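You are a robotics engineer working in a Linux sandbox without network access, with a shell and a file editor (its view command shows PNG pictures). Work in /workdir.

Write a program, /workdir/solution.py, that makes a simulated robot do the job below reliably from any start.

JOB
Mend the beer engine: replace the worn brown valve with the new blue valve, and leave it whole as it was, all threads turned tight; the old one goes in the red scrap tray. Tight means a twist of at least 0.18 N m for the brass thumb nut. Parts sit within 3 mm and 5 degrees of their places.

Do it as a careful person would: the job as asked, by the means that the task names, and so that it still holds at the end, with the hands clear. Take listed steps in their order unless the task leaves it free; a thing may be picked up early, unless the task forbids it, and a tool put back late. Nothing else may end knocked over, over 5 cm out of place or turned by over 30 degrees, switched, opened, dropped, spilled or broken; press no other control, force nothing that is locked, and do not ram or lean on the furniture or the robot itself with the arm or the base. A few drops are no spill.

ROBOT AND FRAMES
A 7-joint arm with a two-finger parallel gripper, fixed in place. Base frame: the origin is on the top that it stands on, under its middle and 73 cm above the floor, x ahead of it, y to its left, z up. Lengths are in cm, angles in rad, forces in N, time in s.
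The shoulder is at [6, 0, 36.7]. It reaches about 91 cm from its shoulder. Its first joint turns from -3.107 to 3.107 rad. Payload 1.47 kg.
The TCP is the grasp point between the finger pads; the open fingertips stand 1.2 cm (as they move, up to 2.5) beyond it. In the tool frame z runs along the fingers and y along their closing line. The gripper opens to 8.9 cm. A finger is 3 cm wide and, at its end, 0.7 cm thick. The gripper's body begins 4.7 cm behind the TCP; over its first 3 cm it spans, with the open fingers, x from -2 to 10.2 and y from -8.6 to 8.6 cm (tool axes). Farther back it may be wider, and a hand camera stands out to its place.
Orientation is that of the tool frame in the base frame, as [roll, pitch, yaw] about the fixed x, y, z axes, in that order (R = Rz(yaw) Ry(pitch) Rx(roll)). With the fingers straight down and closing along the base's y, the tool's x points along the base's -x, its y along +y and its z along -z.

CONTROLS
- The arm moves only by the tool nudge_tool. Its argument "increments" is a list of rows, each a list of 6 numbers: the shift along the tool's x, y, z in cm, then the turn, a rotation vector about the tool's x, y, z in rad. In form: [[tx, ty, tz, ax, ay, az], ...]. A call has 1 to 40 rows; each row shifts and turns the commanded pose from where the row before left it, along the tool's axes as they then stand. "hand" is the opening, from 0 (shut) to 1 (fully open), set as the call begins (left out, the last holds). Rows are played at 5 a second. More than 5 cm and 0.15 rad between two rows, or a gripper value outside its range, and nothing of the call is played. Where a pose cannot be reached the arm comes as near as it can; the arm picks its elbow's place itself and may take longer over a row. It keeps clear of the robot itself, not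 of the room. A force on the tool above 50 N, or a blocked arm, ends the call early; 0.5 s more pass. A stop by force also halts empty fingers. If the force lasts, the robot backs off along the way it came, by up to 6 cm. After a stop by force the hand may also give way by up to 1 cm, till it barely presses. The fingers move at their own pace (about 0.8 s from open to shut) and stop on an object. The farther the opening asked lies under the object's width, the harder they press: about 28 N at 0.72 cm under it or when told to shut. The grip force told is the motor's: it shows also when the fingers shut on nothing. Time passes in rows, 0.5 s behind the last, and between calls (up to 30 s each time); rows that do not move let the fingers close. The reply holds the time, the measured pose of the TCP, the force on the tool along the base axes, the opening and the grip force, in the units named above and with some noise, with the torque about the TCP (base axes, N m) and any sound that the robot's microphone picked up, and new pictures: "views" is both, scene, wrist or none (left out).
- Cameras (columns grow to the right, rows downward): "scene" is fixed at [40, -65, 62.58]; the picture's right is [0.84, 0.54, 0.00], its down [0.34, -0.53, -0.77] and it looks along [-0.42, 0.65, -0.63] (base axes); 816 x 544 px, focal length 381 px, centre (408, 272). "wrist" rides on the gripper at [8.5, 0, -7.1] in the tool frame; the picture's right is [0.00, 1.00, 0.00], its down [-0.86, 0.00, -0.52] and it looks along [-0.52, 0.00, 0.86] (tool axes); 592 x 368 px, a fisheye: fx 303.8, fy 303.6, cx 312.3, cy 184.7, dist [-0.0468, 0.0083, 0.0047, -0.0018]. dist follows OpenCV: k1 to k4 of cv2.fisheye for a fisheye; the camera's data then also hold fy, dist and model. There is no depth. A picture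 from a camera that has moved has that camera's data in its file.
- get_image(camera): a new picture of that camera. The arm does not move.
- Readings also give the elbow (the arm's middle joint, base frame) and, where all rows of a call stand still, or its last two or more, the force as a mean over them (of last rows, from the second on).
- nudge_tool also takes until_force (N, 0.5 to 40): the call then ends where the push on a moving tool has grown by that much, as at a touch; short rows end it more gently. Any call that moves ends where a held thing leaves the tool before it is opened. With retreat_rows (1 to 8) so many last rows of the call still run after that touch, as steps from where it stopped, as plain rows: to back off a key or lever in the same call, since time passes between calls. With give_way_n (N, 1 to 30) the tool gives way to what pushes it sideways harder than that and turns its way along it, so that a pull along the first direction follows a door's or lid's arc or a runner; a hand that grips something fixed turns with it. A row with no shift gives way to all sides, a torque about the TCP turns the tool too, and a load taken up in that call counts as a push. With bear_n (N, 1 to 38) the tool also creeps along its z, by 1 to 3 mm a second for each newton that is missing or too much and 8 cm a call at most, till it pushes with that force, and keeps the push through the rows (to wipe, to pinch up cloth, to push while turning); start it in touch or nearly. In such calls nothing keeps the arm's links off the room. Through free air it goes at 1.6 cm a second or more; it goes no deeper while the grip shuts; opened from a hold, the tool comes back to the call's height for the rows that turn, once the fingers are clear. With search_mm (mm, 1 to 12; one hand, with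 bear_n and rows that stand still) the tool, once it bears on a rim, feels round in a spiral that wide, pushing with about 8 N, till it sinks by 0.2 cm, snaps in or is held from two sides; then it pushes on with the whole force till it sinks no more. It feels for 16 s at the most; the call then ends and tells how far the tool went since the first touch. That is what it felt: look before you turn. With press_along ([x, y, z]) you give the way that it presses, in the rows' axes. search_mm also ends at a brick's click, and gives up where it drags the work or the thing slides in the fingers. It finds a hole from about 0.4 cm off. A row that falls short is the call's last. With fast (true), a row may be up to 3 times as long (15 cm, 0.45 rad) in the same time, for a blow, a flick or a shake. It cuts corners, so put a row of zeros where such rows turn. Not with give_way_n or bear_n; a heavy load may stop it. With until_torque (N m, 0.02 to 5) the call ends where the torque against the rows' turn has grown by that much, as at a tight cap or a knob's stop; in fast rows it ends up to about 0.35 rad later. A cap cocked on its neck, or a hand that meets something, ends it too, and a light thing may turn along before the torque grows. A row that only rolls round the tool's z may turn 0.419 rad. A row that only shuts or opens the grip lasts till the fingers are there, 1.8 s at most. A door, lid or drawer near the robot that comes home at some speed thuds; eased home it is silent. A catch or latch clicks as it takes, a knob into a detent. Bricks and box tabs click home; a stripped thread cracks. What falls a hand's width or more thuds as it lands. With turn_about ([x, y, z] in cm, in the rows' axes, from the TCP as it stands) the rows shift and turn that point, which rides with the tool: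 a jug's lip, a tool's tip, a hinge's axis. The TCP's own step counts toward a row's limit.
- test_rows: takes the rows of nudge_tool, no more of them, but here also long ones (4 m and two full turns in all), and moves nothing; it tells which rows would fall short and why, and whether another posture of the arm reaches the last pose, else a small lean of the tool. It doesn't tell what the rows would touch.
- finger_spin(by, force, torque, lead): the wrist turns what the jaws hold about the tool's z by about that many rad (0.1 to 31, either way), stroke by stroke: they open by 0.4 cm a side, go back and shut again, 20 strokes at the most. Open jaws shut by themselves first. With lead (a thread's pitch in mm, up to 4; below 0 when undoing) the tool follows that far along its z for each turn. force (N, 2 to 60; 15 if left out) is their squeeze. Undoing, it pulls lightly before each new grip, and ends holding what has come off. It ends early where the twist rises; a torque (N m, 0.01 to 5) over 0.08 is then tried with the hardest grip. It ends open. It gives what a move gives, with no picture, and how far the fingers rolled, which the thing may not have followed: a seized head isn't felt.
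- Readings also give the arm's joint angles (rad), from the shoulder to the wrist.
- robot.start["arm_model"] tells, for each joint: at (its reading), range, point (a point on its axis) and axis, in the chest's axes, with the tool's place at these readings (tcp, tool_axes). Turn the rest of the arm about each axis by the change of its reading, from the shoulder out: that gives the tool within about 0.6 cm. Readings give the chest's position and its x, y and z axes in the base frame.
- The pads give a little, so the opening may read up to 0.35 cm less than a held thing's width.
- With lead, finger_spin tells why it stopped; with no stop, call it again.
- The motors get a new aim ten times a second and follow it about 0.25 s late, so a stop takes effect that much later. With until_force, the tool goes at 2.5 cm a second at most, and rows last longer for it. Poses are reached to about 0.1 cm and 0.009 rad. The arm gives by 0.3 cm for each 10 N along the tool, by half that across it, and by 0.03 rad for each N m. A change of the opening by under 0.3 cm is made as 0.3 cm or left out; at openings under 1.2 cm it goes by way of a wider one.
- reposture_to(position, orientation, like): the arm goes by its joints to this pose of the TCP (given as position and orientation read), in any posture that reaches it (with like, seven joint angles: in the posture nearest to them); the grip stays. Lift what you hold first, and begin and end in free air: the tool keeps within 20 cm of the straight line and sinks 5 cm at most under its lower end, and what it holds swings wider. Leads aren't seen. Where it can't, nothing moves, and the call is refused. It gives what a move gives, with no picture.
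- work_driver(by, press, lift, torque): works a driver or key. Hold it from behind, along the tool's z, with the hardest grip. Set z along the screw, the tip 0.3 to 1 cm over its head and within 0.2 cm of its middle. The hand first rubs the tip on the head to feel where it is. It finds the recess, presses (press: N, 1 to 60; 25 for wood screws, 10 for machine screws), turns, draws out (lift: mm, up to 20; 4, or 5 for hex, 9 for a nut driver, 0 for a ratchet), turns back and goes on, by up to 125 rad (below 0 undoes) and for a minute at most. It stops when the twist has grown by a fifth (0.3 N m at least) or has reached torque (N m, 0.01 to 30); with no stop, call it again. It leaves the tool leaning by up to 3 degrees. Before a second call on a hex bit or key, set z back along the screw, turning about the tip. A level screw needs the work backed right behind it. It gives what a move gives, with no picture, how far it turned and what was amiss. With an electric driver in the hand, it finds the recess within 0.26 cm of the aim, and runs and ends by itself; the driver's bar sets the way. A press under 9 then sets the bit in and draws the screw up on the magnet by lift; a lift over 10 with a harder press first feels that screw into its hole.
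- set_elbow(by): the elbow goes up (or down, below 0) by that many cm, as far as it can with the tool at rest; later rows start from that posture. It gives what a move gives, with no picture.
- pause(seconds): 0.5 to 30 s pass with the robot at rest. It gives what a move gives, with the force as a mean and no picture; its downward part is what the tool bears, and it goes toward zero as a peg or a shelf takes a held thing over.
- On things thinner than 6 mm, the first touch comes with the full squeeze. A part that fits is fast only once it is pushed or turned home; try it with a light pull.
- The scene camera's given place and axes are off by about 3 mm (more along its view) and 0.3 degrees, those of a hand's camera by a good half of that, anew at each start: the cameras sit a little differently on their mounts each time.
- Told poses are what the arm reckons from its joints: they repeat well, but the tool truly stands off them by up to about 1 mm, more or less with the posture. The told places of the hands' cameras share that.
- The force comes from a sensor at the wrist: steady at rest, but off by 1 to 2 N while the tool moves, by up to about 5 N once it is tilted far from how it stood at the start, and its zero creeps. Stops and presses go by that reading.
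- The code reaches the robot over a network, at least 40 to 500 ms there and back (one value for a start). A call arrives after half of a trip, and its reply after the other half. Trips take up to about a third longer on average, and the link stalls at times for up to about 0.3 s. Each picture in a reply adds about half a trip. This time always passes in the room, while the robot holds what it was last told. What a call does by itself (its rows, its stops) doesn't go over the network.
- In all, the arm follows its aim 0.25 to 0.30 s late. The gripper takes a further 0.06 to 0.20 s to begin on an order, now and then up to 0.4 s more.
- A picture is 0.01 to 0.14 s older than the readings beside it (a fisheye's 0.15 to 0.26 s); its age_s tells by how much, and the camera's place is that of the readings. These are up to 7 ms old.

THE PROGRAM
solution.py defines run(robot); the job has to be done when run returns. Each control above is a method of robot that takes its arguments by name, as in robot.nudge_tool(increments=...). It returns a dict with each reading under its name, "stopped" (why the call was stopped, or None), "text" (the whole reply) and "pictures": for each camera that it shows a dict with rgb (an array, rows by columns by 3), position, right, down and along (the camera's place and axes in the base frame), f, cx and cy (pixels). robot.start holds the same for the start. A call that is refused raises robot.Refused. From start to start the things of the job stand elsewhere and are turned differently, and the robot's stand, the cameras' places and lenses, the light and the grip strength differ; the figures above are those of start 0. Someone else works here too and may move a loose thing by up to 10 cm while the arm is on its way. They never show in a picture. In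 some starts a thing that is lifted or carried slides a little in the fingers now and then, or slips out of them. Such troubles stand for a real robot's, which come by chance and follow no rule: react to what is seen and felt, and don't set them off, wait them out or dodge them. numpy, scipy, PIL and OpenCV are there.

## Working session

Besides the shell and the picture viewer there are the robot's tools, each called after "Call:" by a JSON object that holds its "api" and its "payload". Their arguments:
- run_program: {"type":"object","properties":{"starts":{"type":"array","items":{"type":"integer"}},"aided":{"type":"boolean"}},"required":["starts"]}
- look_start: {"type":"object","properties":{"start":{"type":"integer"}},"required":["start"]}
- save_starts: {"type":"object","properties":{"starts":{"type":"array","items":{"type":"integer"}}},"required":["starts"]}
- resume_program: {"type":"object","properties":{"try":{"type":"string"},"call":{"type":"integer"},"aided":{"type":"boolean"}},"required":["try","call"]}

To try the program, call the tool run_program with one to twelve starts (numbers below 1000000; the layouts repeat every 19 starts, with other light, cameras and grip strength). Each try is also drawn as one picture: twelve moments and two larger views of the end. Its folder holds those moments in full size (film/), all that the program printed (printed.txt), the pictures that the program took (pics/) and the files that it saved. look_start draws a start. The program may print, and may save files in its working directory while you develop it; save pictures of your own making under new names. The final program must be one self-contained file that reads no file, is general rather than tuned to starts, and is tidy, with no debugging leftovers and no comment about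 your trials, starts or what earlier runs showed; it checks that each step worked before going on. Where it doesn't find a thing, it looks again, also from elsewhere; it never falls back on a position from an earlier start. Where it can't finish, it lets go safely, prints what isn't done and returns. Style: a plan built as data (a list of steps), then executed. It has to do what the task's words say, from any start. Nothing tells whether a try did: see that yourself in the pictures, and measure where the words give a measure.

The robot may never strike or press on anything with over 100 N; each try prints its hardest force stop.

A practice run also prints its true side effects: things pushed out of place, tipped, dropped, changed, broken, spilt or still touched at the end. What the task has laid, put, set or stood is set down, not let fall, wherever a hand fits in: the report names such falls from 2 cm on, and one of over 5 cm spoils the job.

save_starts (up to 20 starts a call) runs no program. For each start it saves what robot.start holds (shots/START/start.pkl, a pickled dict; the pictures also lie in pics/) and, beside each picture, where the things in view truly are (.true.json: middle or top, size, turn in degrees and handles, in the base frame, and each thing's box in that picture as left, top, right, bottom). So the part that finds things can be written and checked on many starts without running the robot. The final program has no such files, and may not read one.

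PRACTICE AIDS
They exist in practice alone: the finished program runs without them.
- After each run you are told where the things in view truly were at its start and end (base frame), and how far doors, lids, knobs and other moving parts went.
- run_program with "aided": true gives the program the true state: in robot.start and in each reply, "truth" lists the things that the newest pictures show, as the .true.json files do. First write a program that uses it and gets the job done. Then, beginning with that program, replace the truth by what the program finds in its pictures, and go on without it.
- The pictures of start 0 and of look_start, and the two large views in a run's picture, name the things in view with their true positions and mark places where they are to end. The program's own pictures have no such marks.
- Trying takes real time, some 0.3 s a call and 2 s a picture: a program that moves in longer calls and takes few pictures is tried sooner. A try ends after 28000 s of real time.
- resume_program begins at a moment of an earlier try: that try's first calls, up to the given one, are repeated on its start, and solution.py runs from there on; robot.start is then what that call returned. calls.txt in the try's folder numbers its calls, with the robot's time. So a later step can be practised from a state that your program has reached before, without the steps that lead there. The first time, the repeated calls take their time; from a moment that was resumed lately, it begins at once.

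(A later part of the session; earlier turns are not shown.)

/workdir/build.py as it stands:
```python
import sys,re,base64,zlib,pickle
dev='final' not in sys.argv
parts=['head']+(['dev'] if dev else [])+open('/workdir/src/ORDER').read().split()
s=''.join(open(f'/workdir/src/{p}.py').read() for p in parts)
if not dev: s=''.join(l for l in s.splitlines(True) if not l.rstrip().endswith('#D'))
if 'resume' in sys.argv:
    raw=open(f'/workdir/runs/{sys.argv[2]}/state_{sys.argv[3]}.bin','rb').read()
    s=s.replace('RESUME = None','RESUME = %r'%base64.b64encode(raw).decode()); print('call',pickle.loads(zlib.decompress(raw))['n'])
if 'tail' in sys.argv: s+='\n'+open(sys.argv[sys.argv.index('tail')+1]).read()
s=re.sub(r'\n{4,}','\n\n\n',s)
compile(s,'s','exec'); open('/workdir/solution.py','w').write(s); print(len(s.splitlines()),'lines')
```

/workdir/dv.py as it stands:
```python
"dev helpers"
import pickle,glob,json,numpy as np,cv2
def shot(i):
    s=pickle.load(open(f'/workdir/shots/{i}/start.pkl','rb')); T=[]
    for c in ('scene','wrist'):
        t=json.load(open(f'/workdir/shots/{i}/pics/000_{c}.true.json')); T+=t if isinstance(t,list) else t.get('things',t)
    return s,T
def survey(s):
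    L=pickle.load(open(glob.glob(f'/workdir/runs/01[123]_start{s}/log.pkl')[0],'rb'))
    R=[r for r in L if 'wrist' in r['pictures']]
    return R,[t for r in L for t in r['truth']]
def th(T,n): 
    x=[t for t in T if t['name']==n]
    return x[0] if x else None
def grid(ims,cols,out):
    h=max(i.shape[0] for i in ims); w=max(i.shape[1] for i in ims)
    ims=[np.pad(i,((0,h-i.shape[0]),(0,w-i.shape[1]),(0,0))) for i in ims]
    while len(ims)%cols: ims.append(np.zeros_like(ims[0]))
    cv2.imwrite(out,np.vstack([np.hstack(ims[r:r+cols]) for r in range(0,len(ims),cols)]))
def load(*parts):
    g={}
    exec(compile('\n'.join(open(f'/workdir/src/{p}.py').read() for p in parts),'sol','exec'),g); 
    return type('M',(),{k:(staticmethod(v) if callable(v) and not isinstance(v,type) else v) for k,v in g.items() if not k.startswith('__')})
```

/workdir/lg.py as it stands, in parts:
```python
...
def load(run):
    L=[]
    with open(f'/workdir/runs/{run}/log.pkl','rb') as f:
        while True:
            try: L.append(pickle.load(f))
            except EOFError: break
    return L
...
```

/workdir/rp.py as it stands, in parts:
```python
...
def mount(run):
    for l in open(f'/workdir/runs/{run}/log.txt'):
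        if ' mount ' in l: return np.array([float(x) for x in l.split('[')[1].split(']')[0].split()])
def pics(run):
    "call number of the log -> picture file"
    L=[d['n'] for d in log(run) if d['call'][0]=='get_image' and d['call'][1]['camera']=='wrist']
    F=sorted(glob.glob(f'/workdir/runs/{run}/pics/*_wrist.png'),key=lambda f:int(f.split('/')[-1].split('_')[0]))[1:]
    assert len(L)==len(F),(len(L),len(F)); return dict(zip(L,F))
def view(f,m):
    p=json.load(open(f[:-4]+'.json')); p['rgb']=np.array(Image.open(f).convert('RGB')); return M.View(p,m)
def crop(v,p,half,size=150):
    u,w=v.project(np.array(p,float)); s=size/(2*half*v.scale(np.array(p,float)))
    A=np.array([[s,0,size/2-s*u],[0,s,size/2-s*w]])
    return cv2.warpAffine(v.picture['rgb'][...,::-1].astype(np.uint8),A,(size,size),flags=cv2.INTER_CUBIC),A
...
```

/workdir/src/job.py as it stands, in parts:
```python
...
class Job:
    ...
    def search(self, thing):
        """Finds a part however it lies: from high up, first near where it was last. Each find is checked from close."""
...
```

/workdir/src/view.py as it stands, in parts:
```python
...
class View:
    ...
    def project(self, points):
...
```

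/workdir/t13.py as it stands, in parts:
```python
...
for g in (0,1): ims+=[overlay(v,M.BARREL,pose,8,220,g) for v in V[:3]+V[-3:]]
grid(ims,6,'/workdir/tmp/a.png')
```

```bash
cd /workdir && python3 build.py tail exp/drop2.py
```

```text
1875 lines
```

Call:
{"api": "run_program", "payload": {"starts": [1,2,3,4,5,6,8,9,10,11,12,13], "aided": true}}

```text
start 1: the program ran to its end; ended at 1596 s after 877 calls; force stops 0; side effects: none; picture: runs/031_start1/film.png
truly, at the start (base frame, cm): blue valve middle [36.8, 30.3, 1.2], turned 14.0 degrees; clear barrel middle [20.7, 28.8, 6.2], turned 45.0 degrees; piston middle [20.7, 28.8, 8.7], turned 45.0 degrees; top plate middle [20.7, 28.8, 11.4], turned 45.0 degrees; brass thumb nut middle [17.5, 25.5, 12.1], turned 45.0 degrees; brass thumb nut middle [24.0, 32.0, 12.1], turned 45.0 degrees; scrap tray top [37.4, 43.6, 0.4], turned -25.0 degrees; leaflet middle [8.1, 47.6, 13.3], turned 52.0 degrees
truly, at the end (base frame, cm): blue valve middle [20.7, 28.8, 3.2], turned 48.0 degrees; clear barrel middle [15.8, 34.1, 4.7], turned -9.0 degrees; piston middle [31.2, 24.4, 5.8], turned 45.0 degrees; top plate middle [39.1, 57.1, 1.2], turned -164.0 degrees; brass thumb nut middle [29.1, 51.1, 0.8], turned 8.0 degrees; brass thumb nut middle [26.2, 19.2, 0.8], turned 20.0 degrees; worn brown valve middle [37.9, 43.9, 1.6], turned 51.0 degrees; scrap tray top [37.8, 43.6, 0.4], turned -25.0 degrees; red scrap tray middle [37.8, 43.6, 1.4], turned -25.0 degrees; leaflet middle [7.9, 47.7, 13.3], turned 52.0 degrees
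Trying again: the top plate slipped out of the fingers.
Trying again: the barrel slipped out of the fingers.
Trying again: the barrel is not to be found.
Trying again: the barrel is not to be found.
Trying again: the barrel is not to be found.
Stopped: the barrel is not to be found.

start 2: the program ran to its end; ended at 481 s after 293 calls; force stops 0; side effects: none; picture: runs/031_start2/film.png
truly, at the start (base frame, cm): blue valve middle [38.4, -16.0, 1.2], turned -164.0 degrees; clear barrel middle [28.8, -20.7, 6.2], turned -45.0 degrees; piston middle [28.8, -20.7, 8.7], turned -45.0 degrees; top plate middle [28.8, -20.7, 11.4], turned -45.0 degrees; brass thumb nut middle [25.5, -17.5, 12.1], turned -45.0 degrees; brass thumb nut middle [32.0, -24.0, 12.1], turned -45.0 degrees; scrap tray top [51.1, -38.0, 0.4], turned -45.0 degrees; leaflet middle [41.4, 0.0, 13.3], turned -45.0 degrees; red scrap tray middle [51.1, -38.0, 1.4], turned -45.0 degrees
truly, at the end (base frame, cm): blue valve middle [38.4, -16.0, 1.2], turned -164.0 degrees; clear barrel middle [44.3, -52.1, 4.0], turned -62.0 degrees; piston middle [31.3, -9.3, 5.8], turned -45.0 degrees; top plate middle [37.2, -38.2, 1.2], turned -45.0 degrees; brass thumb nut middle [17.3, -26.1, 0.8], turned 32.0 degrees; brass thumb nut middle [23.3, -32.1, 0.8], turned 34.0 degrees; worn brown valve middle [28.8, -20.7, 3.2], turned -45.0 degrees; scrap tray top [51.1, -38.0, 0.4], turned -45.0 degrees; red scrap tray middle [51.1, -38.0, 1.4], turned -45.0 degrees; folded teal t-shirt middle [73.0, -73.0, 3.1], turned -44.0 degrees; folded teal t-shirt middle [73.0, -72.5, 1.0], turned -46.0 degrees
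Trying again: the barrel does not come to rest where it should.
Trying again: the barrel does not come to rest where it should.
Trying again: the barrel does not come to rest where it should.
Trying again: the barrel does not come to rest where it should.
Stopped: the barrel does not come to rest where it should.

start 3: the program ran to its end; ended at 402 s after 209 calls; force stops 0; side effects: none; picture: runs/031_start3/film.png
truly, at the start (base frame, cm): blue valve middle [28.9, -22.7, 1.2], turned 151.0 degrees; clear barrel middle [24.3, -35.0, 6.2], turned 90.0 degrees; piston middle [24.3, -35.0, 8.7], turned 90.0 degrees; top plate middle [24.3, -35.0, 11.4], turned 90.0 degrees; brass thumb nut middle [24.3, -39.6, 12.1], turned 90.0 degrees; brass thumb nut middle [24.3, -30.4, 12.1], turned 90.0 degrees; scrap tray top [22.9, -12.0, 0.4], turned 146.0 degrees
truly, at the end (base frame, cm): blue valve middle [28.9, -22.7, 1.2], turned 151.0 degrees; clear barrel middle [24.3, -35.0, 6.2], turned 90.0 degrees; piston middle [24.3, -35.0, 8.7], turned 90.0 degrees; top plate middle [16.0, -44.8, 1.5], turned 103.0 degrees; brass thumb nut middle [35.5, -35.1, 0.8], turned -154.0 degrees; brass thumb nut middle [36.1, -44.1, 0.8], turned 139.0 degrees; scrap tray top [22.9, -12.0, 0.4], turned 146.0 degrees; leaflet middle [2.3, -39.9, 13.3], turned 94.0 degrees; red scrap tray middle [22.9, -12.0, 1.4], turned 146.0 degrees
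truly, parts that move: orange gas valve turns from 0 (shut) to 90 (open) degrees: 0 at the start, 0 to 0 on the way, 0 at the end
Trying again: the top plate slipped out of the fingers.
Trying again: there is no room to grip the top plate.
Trying again: there is no room to grip the top plate.
Trying again: there is no room to grip the top plate.
Stopped: there is no room to grip the top plate.

start 4: the program ran to its end; ended at 1694 s after 1095 calls; force stops 0; side effects: none; picture: runs/031_start4/film.png
truly, at the start (base frame, cm): blue valve middle [51.0, 2.4, 1.2], turned -24.0 degrees; clear barrel middle [35.0, 5.7, 6.2], turned 0.0 degrees; piston middle [35.0, 5.7, 8.7], turned 0.0 degrees; top plate middle [35.0, 5.7, 11.4], turned 0.0 degrees; brass thumb nut middle [30.4, 5.7, 12.1], turned 0.0 degrees; brass thumb nut middle [39.6, 5.7, 12.1], turned 0.0 degrees; scrap tray top [63.0, 9.2, 0.4], turned 0.0 degrees
truly, at the end (base frame, cm): clear barrel middle [35.1, 5.7, 6.2], turned 23.0 degrees; piston middle [35.1, 5.7, 8.7], turned -46.0 degrees; top plate middle [35.1, 5.7, 11.4], turned 0.0 degrees; brass thumb nut middle [30.4, 5.7, 12.2], turned -162.0 degrees; brass thumb nut middle [39.6, 5.7, 12.2], turned -142.0 degrees; worn brown valve middle [63.1, 9.1, 1.6], turned -14.0 degrees; scrap tray top [63.0, 9.2, 0.4], turned 0.0 degrees; leaflet middle [41.8, 30.7, 13.3], turned -1.0 degrees; red scrap tray middle [63.0, 9.2, 1.4], turned 0.0 degrees
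Trying again: the barrel slipped out of the fingers.
Trying again: the piston slipped out of the fingers.
Trying again: the piston slipped out of the fingers.
The beer engine is mended.

start 5: the program ran to its end; ended at 660 s after 358 calls; force stops 0; side effects: none; picture: runs/031_start5/film.png
truly, at the start (base frame, cm): blue valve middle [50.7, -2.3, 1.2], turned -97.0 degrees; clear barrel middle [30.0, 5.7, 6.2], turned 0.0 degrees; piston middle [30.0, 5.7, 8.7], turned 0.0 degrees; top plate middle [30.0, 5.7, 11.4], turned 0.0 degrees; brass thumb nut middle [25.4, 5.7, 12.1], turned 0.0 degrees; brass thumb nut middle [34.6, 5.7, 12.1], turned 0.0 degrees; scrap tray top [55.3, 9.7, 0.4], turned -17.0 degrees; leaflet middle [35.2, 27.9, 13.3], turned 1.0 degrees
truly, at the end (base frame, cm): blue valve middle [50.7, -2.3, 1.2], turned -97.0 degrees; clear barrel middle [30.0, 5.7, 6.2], turned 0.0 degrees; piston middle [64.9, 12.6, 5.8], turned -15.0 degrees; top plate middle [63.7, -1.9, 1.2], turned 0.0 degrees; brass thumb nut middle [34.2, -6.1, 0.8], turned 64.0 degrees; brass thumb nut middle [44.3, 6.7, 0.8], turned 157.0 degrees; worn brown valve middle [30.0, 5.7, 3.2], turned 0.0 degrees; scrap tray top [55.3, 9.7, 0.4], turned -17.0 degrees; red scrap tray middle [55.3, 9.7, 1.4], turned -17.0 degrees; leaflet middle [35.2, 27.9, 13.3], turned 1.0 degrees; folded teal t-shirt middle [98.2, 0.0, 3.1], turned 1.0 degrees; folded teal t-shirt middle [97.8, 0.3, 1.0], turned -1.0 degrees
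Trying again: the far nut slipped out of the fingers.
Trying again: the piston slipped out of the fingers.
Trying again: the piston does not come to rest where it should.
Trying again: the piston does not come to rest where it should.
Trying again: the piston does not come to rest where it should.
Stopped: the piston slipped out of the fingers.

start 6: the program ran to its end; ended at 574 s after 361 calls; force stops 0; side effects: none; picture: runs/031_start6/film.png
truly, at the start (base frame, cm): blue valve middle [42.4, -30.8, 1.2], turned 2.0 degrees; clear barrel middle [28.8, -20.7, 6.2], turned -45.0 degrees; piston middle [28.8, -20.7, 8.7], turned -45.0 degrees; top plate middle [28.8, -20.7, 11.4], turned -45.0 degrees; brass thumb nut middle [25.5, -17.5, 12.1], turned -45.0 degrees; brass thumb nut middle [32.0, -24.0, 12.1], turned -45.0 degrees; scrap tray top [51.1, -38.0, 0.4], turned -45.0 degrees; leaflet middle [39.4, -1.6, 13.3], turned -54.0 degrees; red scrap tray middle [51.1, -38.0, 1.4], turned -45.0 degrees
truly, at the end (base frame, cm): blue valve middle [42.4, -30.8, 1.2], turned 2.0 degrees; clear barrel middle [43.8, -42.9, 3.4], turned 29.0 degrees; piston middle [33.7, -35.6, 5.8], turned -46.0 degrees; top plate middle [17.5, -26.3, 1.2], turned -45.0 degrees; brass thumb nut middle [40.2, -41.1, 0.8], turned 174.0 degrees; brass thumb nut middle [26.9, -37.6, 0.8], turned 33.0 degrees; worn brown valve middle [28.8, -20.7, 3.2], turned -45.0 degrees; scrap tray top [51.7, -38.0, 0.4], turned -44.0 degrees; red scrap tray middle [51.7, -38.0, 1.4], turned -44.0 degrees
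Trying again: the near nut slipped out of the fingers.
Trying again: the near nut slipped out of the fingers.
Trying again: the barrel slipped out of the fingers.
Trying again: there is no room to grip the barrel.
Trying again: there is no room to grip the barrel.
Trying again: there is no room to grip the barrel.
Stopped: there is no room to grip the barrel.

start 8: the program ran to its end; ended at 1420 s after 979 calls; force stops 0; side effects: none; picture: runs/031_start8/film.png
truly, at the start (base frame, cm): blue valve middle [36.2, 34.6, 1.2], turned -67.0 degrees; clear barrel middle [24.2, 25.2, 6.2], turned 45.0 degrees; piston middle [24.2, 25.2, 8.7], turned 45.0 degrees; top plate middle [24.2, 25.2, 11.4], turned 45.0 degrees; brass thumb nut middle [21.0, 22.0, 12.1], turned 45.0 degrees; brass thumb nut middle [27.5, 28.5, 12.1], turned 45.0 degrees; scrap tray top [41.6, 47.5, 0.4], turned 45.0 degrees; leaflet middle [8.6, 41.6, 13.3], turned 45.0 degrees
truly, at the end (base frame, cm): clear barrel middle [24.3, 25.3, 6.2], turned -104.0 degrees; piston middle [24.2, 25.3, 8.7], turned 46.0 degrees; top plate middle [24.3, 25.4, 11.4], turned 45.0 degrees; brass thumb nut middle [21.0, 22.0, 12.1], turned -143.0 degrees; brass thumb nut middle [27.5, 28.5, 12.1], turned -113.0 degrees; worn brown valve middle [41.6, 47.6, 1.6], turned 31.0 degrees; scrap tray top [41.6, 47.5, 0.4], turned 45.0 degrees; leaflet middle [8.6, 41.6, 13.3], turned 45.0 degrees; red scrap tray middle [41.6, 47.5, 1.4], turned 45.0 degrees
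Trying again: the barrel slipped out of the fingers.
Trying again: the near nut slipped out of the fingers.
The beer engine is mended.

start 9: the program ran to its end; ended at 542 s after 277 calls; force stops 0; side effects: none; picture: runs/031_start9/film.png
truly, at the start (base frame, cm): blue valve middle [27.0, 42.4, 1.2], turned -175.0 degrees; clear barrel middle [20.7, 28.8, 6.2], turned 45.0 degrees; piston middle [20.7, 28.8, 8.7], turned 45.0 degrees; top plate middle [20.7, 28.8, 11.4], turned 45.0 degrees; brass thumb nut middle [17.5, 25.5, 12.1], turned 45.0 degrees; brass thumb nut middle [24.0, 32.0, 12.1], turned 45.0 degrees; scrap tray top [36.1, 49.2, 0.4], turned -156.0 degrees
truly, at the end (base frame, cm): blue valve middle [27.0, 42.4, 1.2], turned -175.0 degrees; clear barrel middle [20.7, 28.8, 6.2], turned 45.0 degrees; piston middle [19.2, 45.5, 1.7], turned -71.0 degrees; top plate middle [41.5, 36.7, 1.2], turned 45.0 degrees; brass thumb nut middle [31.6, 36.8, 0.8], turned 102.0 degrees; brass thumb nut middle [33.1, 31.3, 0.8], turned -119.0 degrees; worn brown valve middle [20.7, 28.8, 3.2], turned 45.0 degrees; scrap tray top [36.1, 49.2, 0.4], turned -156.0 degrees; leaflet middle [8.3, 50.7, 13.3], turned 42.0 degrees; red scrap tray middle [36.1, 49.2, 1.4], turned -156.0 degrees
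Trying again: the far nut slipped out of the fingers.
Trying again: the piston slipped out of the fingers.
Trying again: there is no room to grip the piston.
Trying again: there is no room to grip the piston.
Trying again: there is no room to grip the piston.
Stopped: there is no room to grip the piston.

start 10: the program ran to its end; ended at 775 s after 507 calls; force stops 0; side effects: none; picture: runs/031_start10/film.png
truly, at the start (base frame, cm): blue valve middle [30.8, -9.6, 1.2], turned 142.0 degrees; clear barrel middle [41.9, -7.5, 6.2], turned 135.0 degrees; piston middle [41.9, -7.5, 8.7], turned 135.0 degrees; top plate middle [41.9, -7.5, 11.4], turned 135.0 degrees; brass thumb nut middle [45.2, -10.8, 12.1], turned 135.0 degrees; brass thumb nut middle [38.7, -4.3, 12.1], turned 135.0 degrees; scrap tray top [26.6, 5.8, 0.4], turned -28.0 degrees; leaflet middle [28.7, -26.9, 13.3], turned 134.0 degrees; red scrap tray middle [26.6, 5.8, 1.4], turned -28.0 degrees
truly, at the end (base frame, cm): blue valve middle [42.0, -7.6, 3.2], turned 55.0 degrees; clear barrel middle [42.0, -7.6, 6.2], turned 135.0 degrees; piston middle [45.6, -25.6, 1.7], turned -132.0 degrees; top plate middle [53.8, -21.4, 1.2], turned 135.0 degrees; brass thumb nut middle [40.6, 8.8, 0.8], turned -142.0 degrees; brass thumb nut middle [56.8, -6.6, 0.8], turned 177.0 degrees; worn brown valve middle [28.9, 6.9, 1.6], turned -23.0 degrees; scrap tray top [26.6, 5.8, 0.4], turned -29.0 degrees; leaflet middle [28.4, -27.2, 13.3], turned 133.0 degrees
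truly, parts that move: orange gas valve turns from 0 (shut) to 90 (open) degrees: 0 at the start, 0 to 0 on the way, 0 at the end
Trying again: the old valve slipped out of the fingers.
Trying again: the piston slipped out of the fingers.
Trying again: there is no room to grip the piston.
Trying again: there is no room to grip the piston.
Trying again: there is no room to grip the piston.
Stopped: there is no room to grip the piston.

start 11: the program ran to its end; ended at 509 s after 282 calls; force stops 0; side effects: none; picture: runs/031_start11/film.png
truly, at the start (base frame, cm): blue valve middle [26.9, 36.6, 1.2], turned 77.0 degrees; clear barrel middle [20.7, 21.7, 6.2], turned 45.0 degrees; piston middle [20.7, 21.7, 8.7], turned 45.0 degrees; top plate middle [20.7, 21.7, 11.4], turned 45.0 degrees; brass thumb nut middle [17.5, 18.5, 12.1], turned 45.0 degrees; brass thumb nut middle [24.0, 25.0, 12.1], turned 45.0 degrees; scrap tray top [38.0, 44.0, 0.4], turned 45.0 degrees
truly, at the end (base frame, cm): blue valve middle [26.9, 36.6, 1.2], turned 77.0 degrees; clear barrel middle [20.7, 21.7, 6.2], turned 45.0 degrees; piston middle [17.4, 33.7, 1.7], turned -137.0 degrees; top plate middle [35.7, 31.2, 1.2], turned 38.0 degrees; brass thumb nut middle [47.4, 36.6, 0.8], turned 111.0 degrees; brass thumb nut middle [37.1, 20.3, 0.8], turned 116.0 degrees; worn brown valve middle [20.7, 21.7, 3.2], turned 45.0 degrees; scrap tray top [38.0, 44.0, 0.4], turned 45.0 degrees; leaflet middle [8.5, 42.6, 13.3], turned 45.0 degrees; red scrap tray middle [38.0, 44.0, 1.4], turned 45.0 degrees
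Trying again: the top plate slipped out of the fingers.
Trying again: the piston slipped out of the fingers.
Trying again: there is no room to grip the piston.
Trying again: there is no room to grip the piston.
Trying again: there is no room to grip the piston.
Stopped: there is no room to grip the piston.

start 12: the program ran to its end; ended at 411 s after 200 calls; force stops 0; side effects: none; picture: runs/031_start12/film.png
truly, at the start (base frame, cm): blue valve middle [23.7, -21.0, 1.2], turned -73.0 degrees; clear barrel middle [24.3, -35.0, 6.2], turned 90.0 degrees; piston middle [24.3, -35.0, 8.7], turned 90.0 degrees; top plate middle [24.3, -35.0, 11.4], turned 90.0 degrees; brass thumb nut middle [24.3, -39.6, 12.1], turned 90.0 degrees; brass thumb nut middle [24.3, -30.4, 12.1], turned 90.0 degrees; scrap tray top [25.6, -9.2, 0.4], turned 106.0 degrees; red scrap tray middle [25.6, -9.2, 1.4], turned 106.0 degrees
truly, at the end (base frame, cm): 
truly, parts that move: orange gas valve turns from 0 (shut) to 90 (open) degrees: 0 at the start, 0 to 0 on the way, 0 at the end
Trying again: the far nut slipped out of the fingers.
Trying again: there is no room to grip the far nut.
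Trying again: there is no room to grip the far nut.
Trying again: there is no room to grip the far nut.
Stopped: there is no room to grip the far nut.

start 13: the program ran to its end; ended at 1152 s after 743 calls; force stops 0; side effects: none; picture: runs/031_start13/film.png
truly, at the start (base frame, cm): blue valve middle [15.3, 36.4, 1.2], turned 161.0 degrees; clear barrel middle [20.7, 28.8, 6.2], turned 45.0 degrees; piston middle [20.7, 28.8, 8.7], turned 45.0 degrees; top plate middle [20.7, 28.8, 11.4], turned 45.0 degrees; brass thumb nut middle [17.5, 25.5, 12.1], turned 45.0 degrees; brass thumb nut middle [24.0, 32.0, 12.1], turned 45.0 degrees; scrap tray top [38.0, 51.1, 0.4], turned 45.0 degrees; red scrap tray middle [38.0, 51.1, 1.4], turned 45.0 degrees
truly, at the end (base frame, cm): 
Trying again: the new valve slipped out of the fingers.
Trying again: the near nut slipped out of the fingers.
Trying again: there is no room to grip the near nut.
Trying again: there is no room to grip the near nut.
Trying again: there is no room to grip the near nut.
Stopped: there is no room to grip the near nut.
```

```bash
cd /workdir && for s in 2 5; do grep -E "DROP|TROUBLE|guess|checked|grip|park|down|GIVE|CRASH|!!" runs/031_start$s/log.txt | cut -c1-190 | tail -22; echo; done
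```

```text
149 290s down far nut [23.31 -32.12 0.03 -0.78 -0.001 0.001] False [0.20 0.40 0.20] T(-0.01 0.02 z0.0 t0 y34.0)
178 326s park top plate [18.20 -6.30 0.00] 0.00 0 0.80
185 342s down top plate [37.10 -38.18 0.020 -0.79 -0.008 0.003] False [0.10 0.20 -2.40] T(0.10 -0.03 z0.0 t0 y-46.0)
213 376s park piston [-6.30 9.80 0.00] 0.00 1 0.80
220 388s down piston [31.27 -9.26 0.011 -0.79 0.003 -0.003] False [-0.10 0.30 0.30] T(0.05 -0.03 z0.0 t0 y-45.0)
241 412s park barrel [16.10 2.80 0.00] 0.00 0 0.80
245 423s DROP barrel 28 30 [42.89 -28.39 1.96 -0.79 0.003 0.003] [15.42 4.59 1.96]
251 428s down barrel [42.09 -30.09 1.09 -0.79 0.002 0.004] False [-0.30 0.30 0.50] T(-0.90 1.00 z0.0 t0 y-32.0)
251 428s TROUBLE the barrel does not come to rest where it should
253 428s park barrel [15.40 8.40 0.00] 0.00 0 0.80
260 438s down barrel [45.59 -25.65 1.06 -0.79 0.003 0.003] False [-0.50 0.50 0.30] T(-0.90 0.97 z0.0 t0 y-32.0)
260 438s TROUBLE the barrel does not come to rest where it should
262 438s park barrel [30.10 -8.40 0.00] 0.00 0 0.80
269 451s down barrel [44.05 -47.92 1.05 -0.79 0.002 0.004] False [-0.50 0.10 0.70] T(-0.96 1.03 z0.0 t0 y-32.0)
269 451s TROUBLE the barrel does not come to rest where it should
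271 451s park barrel [35.00 -6.30 0.00] 0.52 0 0.80
278 463s down barrel [49.02 -49.92 1.05 -0.27 0.001 0.005] False [0.00 0.30 0.10] T(-1.34 0.42 z0.0 t0 y-2.0)
278 463s TROUBLE the barrel does not come to rest where it should
280 463s park barrel [34.30 -11.90 0.00] -0.52 0 0.80
287 475s down barrel [44.57 -53.44 1.05 -1.31 0.001 0.005] False [-0.50 -0.20 0.20] T(-0.29 1.34 z0.0 t0 y-62.0)
287 475s TROUBLE the barrel does not come to rest where it should
289 475s GIVE UP the barrel does not come to rest where it should

209 415s down top plate [63.65 -1.86 0.02 0.004 -0.001 0.004] False [-0.20 -0.10 -2.10] T(0.05 -0.04 z0.0 t0 y0.0)
230 446s park piston [14.00 -4.20 0.00] 0.00 1 0.80
234 457s DROP piston 26 32 [41.66 6.90 3.49 0.004 0.003 0.000] [11.67 1.18 3.49]
236 460s TROUBLE the piston slipped out of the fingers
249 481s guess piston 0.52 [41.14 7.01 1.48 0.00 0.03 -0.05] T(-0.47 0.18 z0.6 t15 y-7.0)
260 506s checked 0.53 [41.17 6.90 1.82 0.00 -0.03 -0.02] T(-0.65 -0.07 z0.6 t15 y-7.0)
260 506s grip piston 0.00 -0.20 0.00
292 557s guess piston 0.52 [41.17 6.79 1.43 0.00 -0.04 0.004] T(-0.80 -0.00 z0.6 t15 y-7.0)
303 582s checked 0.55 [41.19 6.87 1.19 0.00 -0.02 -0.008] T(-0.74 -0.01 z0.6 t15 y-7.0)
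303 582s grip piston 0.00 -0.20 0.00
320 607s park piston [14.00 -4.20 0.00] 0.00 1 0.80
327 617s down piston [44.10 1.54 1.00 0.002 0.002 0.002] False [0.00 -0.10 0.30] T(-1.31 -0.03 z-0.1 t13 y-8.0)
327 617s TROUBLE the piston does not come to rest where it should
329 617s park piston [11.90 -10.50 0.00] 0.00 1 0.80
336 627s down piston [41.89 -4.78 1.01 0.002 0.002 0.004] False [-0.40 -0.40 -1.10] T(-1.32 -0.01 z0.0 t11 y-8.0)
336 627s TROUBLE the piston does not come to rest where it should
338 627s park piston [38.50 1.40 0.00] 0.00 1 0.80
345 643s down piston [68.56 7.24 1.13 0.002 0.002 0.004] False [-0.40 -0.40 -0.80] T(-1.49 -0.04 z0.0 t9 y-8.0)
345 643s TROUBLE the piston does not come to rest where it should
347 643s park piston [37.10 7.00 0.00] 0.00 1 0.80
354 656s TROUBLE the piston slipped out of the fingers
356 656s GIVE UP the piston slipped out of the fingers
```

```bash
cd /workdir && for s in 1 3 6 9 10 11 12 13; do echo "-- $s"; grep -E "DROP|TROUBLE|guess|checked|grip|GIVE|CRASH|!!" runs/031_start$s/log.txt | cut -c1-150 | uniq -f2 | grep -v "no room" | tail -9 | awk '!s[$3 $4 $5 $6]++'; done
```

```text
-- 1
837 1519s checked 0.38 [14.86 18.62 2.45 4.87 1.51 0.06] T(0.78 19.47 z-0.4 t21 y-9.0)
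837 1519s guess barrel 0.38 [44.63 18.78 2.65 5.50 0.93 0.96] T(-31.63 18.02 z-0.4 t21 y-9.0)
849 1544s checked 0.23 [51.32 13.89 2.67 2.51 -0.83 -1.23] T(-32.21 17.98 z-0.4 t21 y-9.0)
849 1544s guess barrel 0.38 [13.40 13.96 3.28 0.00 0.12 1.65] T(-1.57 20.42 z-0.4 t21 y-9.0)
861 1568s checked 0.34 [20.65 14.15 3.63 3.46 0.61 -1.48] T(-1.15 21.48 z-0.4 t21 y-9.0)
861 1568s guess barrel 0.38 [32.79 26.07 2.31 3.93 1.19 -1.09] T(-14.28 10.97 z-0.4 t21 y-9.0)
874 1593s checked 0.32 [26.59 18.35 2.75 0.94 -1.25 0.90] T(-13.12 12.50 z-0.4 t21 y-9.0)
874 1593s TROUBLE the barrel is not to be found
876 1593s GIVE UP the barrel is not to be found
-- 3
176 348s DROP top plate 13 26 [16.55 -42.67 9.09 -1.58 -0.007 0.000] [7.73 -7.63 9.09]
178 353s TROUBLE the top plate slipped out of the fingers
190 371s guess top plate 0.88 [16.12 -44.60 0.24 1.79 0.04 -0.11] T(0.01 -0.15 z0.0 t7 y103.0)
200 396s checked 0.91 [16.10 -44.70 0.29 1.79 0.02 -0.13] T(0.05 -0.07 z0.0 t7 y103.0)
200 396s grip top plate inf 1.35 0.00
-- 6
168 282s checked 0.90 [40.19 -41.08 -0.05 0.00 -0.008 -0.017] T(0.03 -0.02 z0.0 t0 y174.0)
328 532s DROP barrel 33 40 [37.98 -37.26 13.38 -1.11 0.003 0.002] [18.26 -5.22 13.38]
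330 536s TROUBLE the barrel slipped out of the fingers
342 552s guess barrel 0.53 [41.82 -39.26 3.85 5.03 1.60 0.66] T(0.47 0.01 z-1.2 t100 y29.0)
352 571s checked 0.54 [41.70 -39.16 3.23 5.18 1.46 0.69] T(0.38 -0.14 z-1.2 t100 y29.0)
352 571s grip barrel inf 0.83 0.00
-- 9
186 389s checked 0.87 [33.07 31.29 0.013 0.00 0.03 0.05] T(-0.01 0.03 z-0.1 t3 y-119.0)
242 484s DROP piston 9 17 [15.12 34.77 8.16 0.78 -0.000 -0.000] [0.31 8.19 8.16]
244 488s TROUBLE the piston slipped out of the fingers
258 511s guess piston 0.75 [15.09 41.61 2.83 0.79 -1.29 1.22] T(0.23 -0.19 z-2.5 t101 y-71.0)
268 534s checked 0.74 [15.10 41.55 2.74 0.90 -1.28 1.28] T(0.15 -0.01 z-2.5 t101 y-71.0)
268 534s grip piston inf -1.36 0.00
-- 10
454 688s guess piston 0.42 [44.44 -22.73 2.30 2.02 -1.29 -0.50] T(3.18 -8.14 z-2.4 t101 y-132.0)
464 710s checked 0.54 [44.52 -22.83 2.34 2.02 -1.35 -0.54] T(3.20 -8.08 z-2.4 t101 y-132.0)
464 710s grip piston 380.68 -0.66 0.00
489 752s guess piston 0.83 [43.52 -20.28 2.86 5.16 1.66 0.66] T(0.01 -0.10 z-2.4 t101 y-132.0)
498 771s checked 0.81 [43.53 -20.30 2.83 5.27 1.64 0.67] T(-0.07 -0.08 z-2.4 t101 y-132.0)
498 771s grip piston inf 0.50 0.00
-- 11
247 459s DROP piston 11 17 [15.91 29.17 4.23 0.79 0.004 0.007] [1.93 8.64 4.23]
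248 460s !! stopped in row 5: the held thing left the tool; the commanded pose is now the measured one
249 461s TROUBLE the piston slipped out of the fingers
263 482s guess piston 0.79 [14.43 28.86 2.65 1.23 -1.54 0.88] T(0.18 -0.05 z-1.9 t101 y-137.0)
273 504s checked 0.74 [14.47 28.91 2.84 1.01 -1.51 0.93] T(-0.02 0.00 z-1.9 t101 y-137.0)
273 504s grip piston inf -1.29 0.00
-- 12
149 306s DROP far nut 25 47 [16.42 -20.98 4.48 1.16 0.000 0.000] [-14.07 -7.94 4.48]
151 313s TROUBLE the far nut slipped out of the fingers
179 361s guess far nut 0.78 [14.78 -17.55 -0.56 0.00 0.04 0.11] T(1.54 -3.42 z4.4 t0 y-61.0)
191 404s checked 0.75 [14.62 -17.76 -0.24 0.00 -0.09 0.23] T(1.60 -3.31 z4.4 t0 y-61.0)
191 404s grip far nut inf 1.12 0.00
-- 13
705 1100s !! heard: thud
706 1101s DROP near nut 39 48 [20.06 33.92 14.58 2.36 0.000 0.003] [3.15 4.08 14.58]
708 1105s TROUBLE the near nut slipped out of the fingers
722 1126s guess near nut 0.78 [16.55 37.18 -0.49 5.83 0.006 0.09] T(0.28 0.03 z0.0 t169 y-102.0)
734 1146s checked 0.84 [16.71 37.14 -0.50 0.00 0.001 -0.005] T(0.20 0.06 z0.0 t169 y-102.0)
734 1146s grip near nut inf -1.29 0.00
```

```bash
cd /workdir && cat > t15.py <<'E'
from rp import *
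import sys
ims=[]
for s,c in ((1,[15.8,34.1,4.7]),(3,[16,-44.8,1.5]),(6,[43.8,-42.9,3.4]),(9,[19.2,45.5,1.7]),(10,[45.6,-25.6,1.7]),(11,[17.4,33.7,1.7]),(12,[16.2,-21,4.4]),(13,[16.9,37.2,.8])):
    run=f'031_start{s}'; P=pics(run); m=mount(run); c=np.array(c)
    V=[view(P[n],m) for n in list(P)[-9:]]
    V=sorted(V,key=lambda v:np.linalg.norm(v.project(c)-[312,150]))
    im=crop(V[0],c,16,330)[0]; im=(255*(im/255)**0.7).astype(np.uint8); cv2.putText(im,str(s),(2,14),0,0.5,(0,255,255)); ims.append(im)
grid(ims,4,'/workdir/tmp/a.png')
E
python3 t15.py
```

```text
(no output)
```

View /workdir/tmp/a.png

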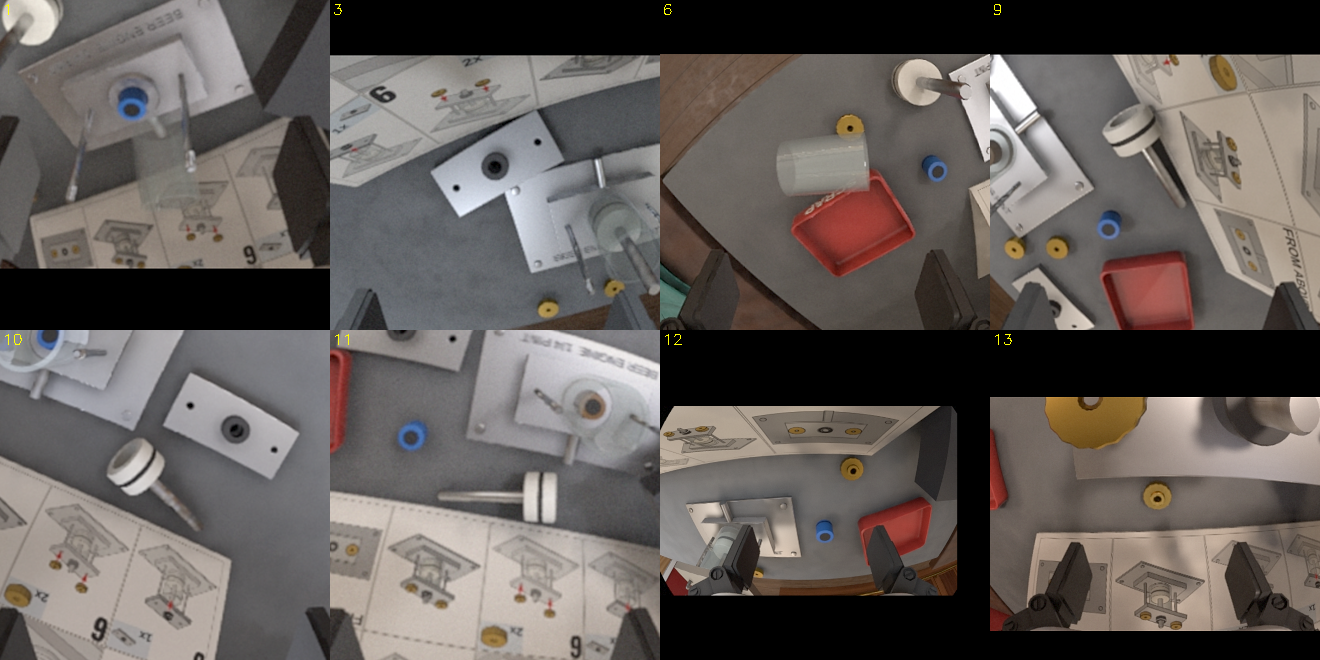

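```bash
cd /workdir && cat > t16.py <<'E'
import pickle,glob,numpy as np,re
np.set_printoptions(precision=1,suppress=True)
for f in sorted(glob.glob('/workdir/runs/0[23]*/log.pkl')):
    run=f.split('/')[-2]
    if int(run[:3])<24: continue
    h=open(f,'rb'); L=[]
    while True:
        try: L.append(pickle.load(h))
        except EOFError: break
    L=[d for d in L if 'position' in d]
    for i,d in enumerate(L):
        if d.get('stopped') and 'left the tool' in str(d['stopped'])+d['text'] and 'hand' not in d['call'][1]:
            j=i
            while j>0 and 'hand' not in L[j]['call'][1]: j-=1
            p,q=np.array(d['position']),np.array(L[j]['position'])
            print(run,d['n'],'w%.1f'%L[i-1]['width'],'dt %.0f'%(d['clock']-L[j]['clock']),'up %.1f'%(p[2]-q[2]),'across %.1f'%np.hypot(*(p-q)[:2]),'z %.1f'%p[2],re.search(r'row \d+',d['text']).group(0),len(d['call'][1]['increments']))
E
python3 t16.py; grep -E "DROP|TROUBLE|guess|checked|grip|park|down|GIVE|CRASH|!!" runs/031_start4/log.txt | cut -c1-170 | sed -n 5,60p
```

```text
024_start15 370 w5.6 dt 2 up 9.6 across 0.1 z 16.4 row 7 10
024_start17 79 w2.8 dt 13 up 4.5 across 32.1 z 19.1 row 17 17
027_start15 289 w2.4 dt 7 up 1.6 across 10.9 z 7.0 row 13 35
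027_start19 230 w1.2 dt 3 up 5.0 across 0.1 z 17.9 row 10 16
027_start3 183 w5.6 dt 3 up 5.0 across 0.0 z 17.6 row 10 10
027_start4 83 w2.8 dt 14 up -6.0 across 12.2 z 8.7 row 18 29
027_start4 394 w5.7 dt 12 up 6.4 across 17.8 z 13.2 row 2 2
029_start20 243 w1.2 dt 3 up 5.5 across 0.0 z 18.4 row 11 16
031_start10 440 w1.2 dt 9 up -0.2 across 0.2 z 22.0 row 5 14
031_start4 579 w1.1 dt 4 up 5.8 across 0.0 z 8.4 row 4 4
031_start5 149 w2.8 dt 18 up -8.3 across 9.6 z 6.3 row 24 37
031_start6 91 w2.7 dt 22 up -10.0 across 25.3 z 4.6 row 40 40
031_start6 143 w2.7 dt 10 up 3.0 across 4.9 z 5.9 row 9 22
186 341s park top plate [25.90 -9.80 0.00] 0.00 0 0.80
194 360s down top plate [61.04 -4.03 -0.000 0.002 0.004 -0.002] False [0.20 0.30 -1.90] T(-0.04 0.04 z0.0 t0 y0.0)
216 386s park piston [4.90 10.50 0.00] 0.00 1 0.80
223 397s down piston [39.96 16.14 0.000 0.002 -0.002 0.002] False [0.50 0.40 0.10] T(0.03 0.05 z0.0 t0 y0.0)
248 425s park barrel [15.40 9.10 0.00] 0.00 0 0.80
255 438s down barrel [50.51 14.79 -0.010 0.000 0.004 -0.007] False [0.30 0.20 0.30] T(0.02 0.02 z0.0 t0 y0.0)
292 492s down old valve [63.15 9.04 0.53 -0.005 -0.002 -0.005] False [0.20 0.10 0.60] T(-0.04 0.05 z0.4 t0 y-14.0)
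298 499s grip new valve 0.00 -0.05 0.00
347 571s grip barrel 0.35 -0.32 0.00
376 606s DROP barrel 6 26 [48.05 10.64 2.63 -0.005 -0.009 0.000] [12.98 4.95 2.63]
378 612s TROUBLE the barrel slipped out of the fingers
391 630s guess barrel 0.38 [45.99 8.12 3.41 0.47 -0.77 1.35] T(1.05 0.59 z0.0 t0 y23.0)
402 650s checked 0.77 [50.62 10.63 -0.014 0.00 -0.009 -0.005] T(-0.10 0.04 z0.0 t0 y23.0)
414 673s guess new valve 0.90 [34.93 5.60 1.86 0.00 -0.05 0.09] T(0.06 0.04 z2.0 t0 y-11.0)
426 692s checked 0.89 [35.07 5.71 1.99 0.00 0.001 0.02] T(0.00 -0.01 z2.0 t0 y-11.0)
438 721s grip barrel 0.00 -0.23 0.00
474 766s grip piston 0.00 -0.44 0.00
500 796s DROP piston 4 15 [36.73 14.48 4.11 0.003 -0.002 -0.003] [1.66 8.80 4.11]
502 800s TROUBLE the piston slipped out of the fingers
516 818s guess piston 0.54 [46.15 19.85 2.40 5.27 1.24 1.21] T(-0.01 0.51 z-2.6 t101 y-110.0)
527 843s checked 0.73 [45.84 19.88 2.73 5.61 1.12 1.40] T(-0.13 -0.07 z-2.6 t101 y-110.0)
527 843s grip piston 357.23 -1.14 0.00
547 883s guess piston 0.74 [45.87 19.84 2.69 5.50 1.08 1.40] T(-0.23 -0.09 z-2.6 t101 y-110.0)
557 902s checked 0.72 [45.82 19.85 2.72 5.61 1.08 1.40] T(-0.18 -0.10 z-2.6 t101 y-110.0)
557 902s grip piston 356.48 -1.12 0.00
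579 938s !! stopped in row 4: the held thing left the tool; the commanded pose is now the measured one
580 939s TROUBLE the piston slipped out of the fingers
593 958s guess piston 0.79 [45.97 16.27 2.80 5.72 0.77 1.63] T(-0.13 -0.08 z-1.8 t101 y-117.0)
602 976s checked 0.73 [46.01 16.21 2.68 5.83 0.72 1.57] T(-0.27 -0.04 z-1.8 t101 y-117.0)
602 976s grip piston 359.79 -0.82 0.00
623 1013s down piston [50.53 16.21 2.94 -1.57 1.76 0.001] False [0.40 0.20 0.20] T(-0.04 0.14 z-1.8 t103 y179.0)
627 1016s grip piston 121.19 -1.92 0.65
650 1044s park piston [15.40 9.10 0.00] 0.00 0 0.80
656 1057s down piston [50.60 14.85 0.37 -0.000 -0.000 0.005] False [0.20 1.20 -0.30] T(-0.02 -0.05 z0.0 t1 y-46.0)
669 1078s guess piston 0.76 [50.69 14.83 -0.05 0.00 -0.010 -0.007] T(-0.05 0.01 z0.0 t0 y-46.0)
678 1097s checked 0.85 [50.68 14.84 0.06 0.00 -0.004 -0.004] T(-0.06 0.04 z0.0 t0 y-46.0)
678 1097s grip piston 0.00 -0.32 0.00
718 1153s grip top plate 0.16 0.08 0.00
769 1227s grip far nut 2.20 -0.86 0.00
861 1383s grip near nut 0.11 0.14 0.00
```

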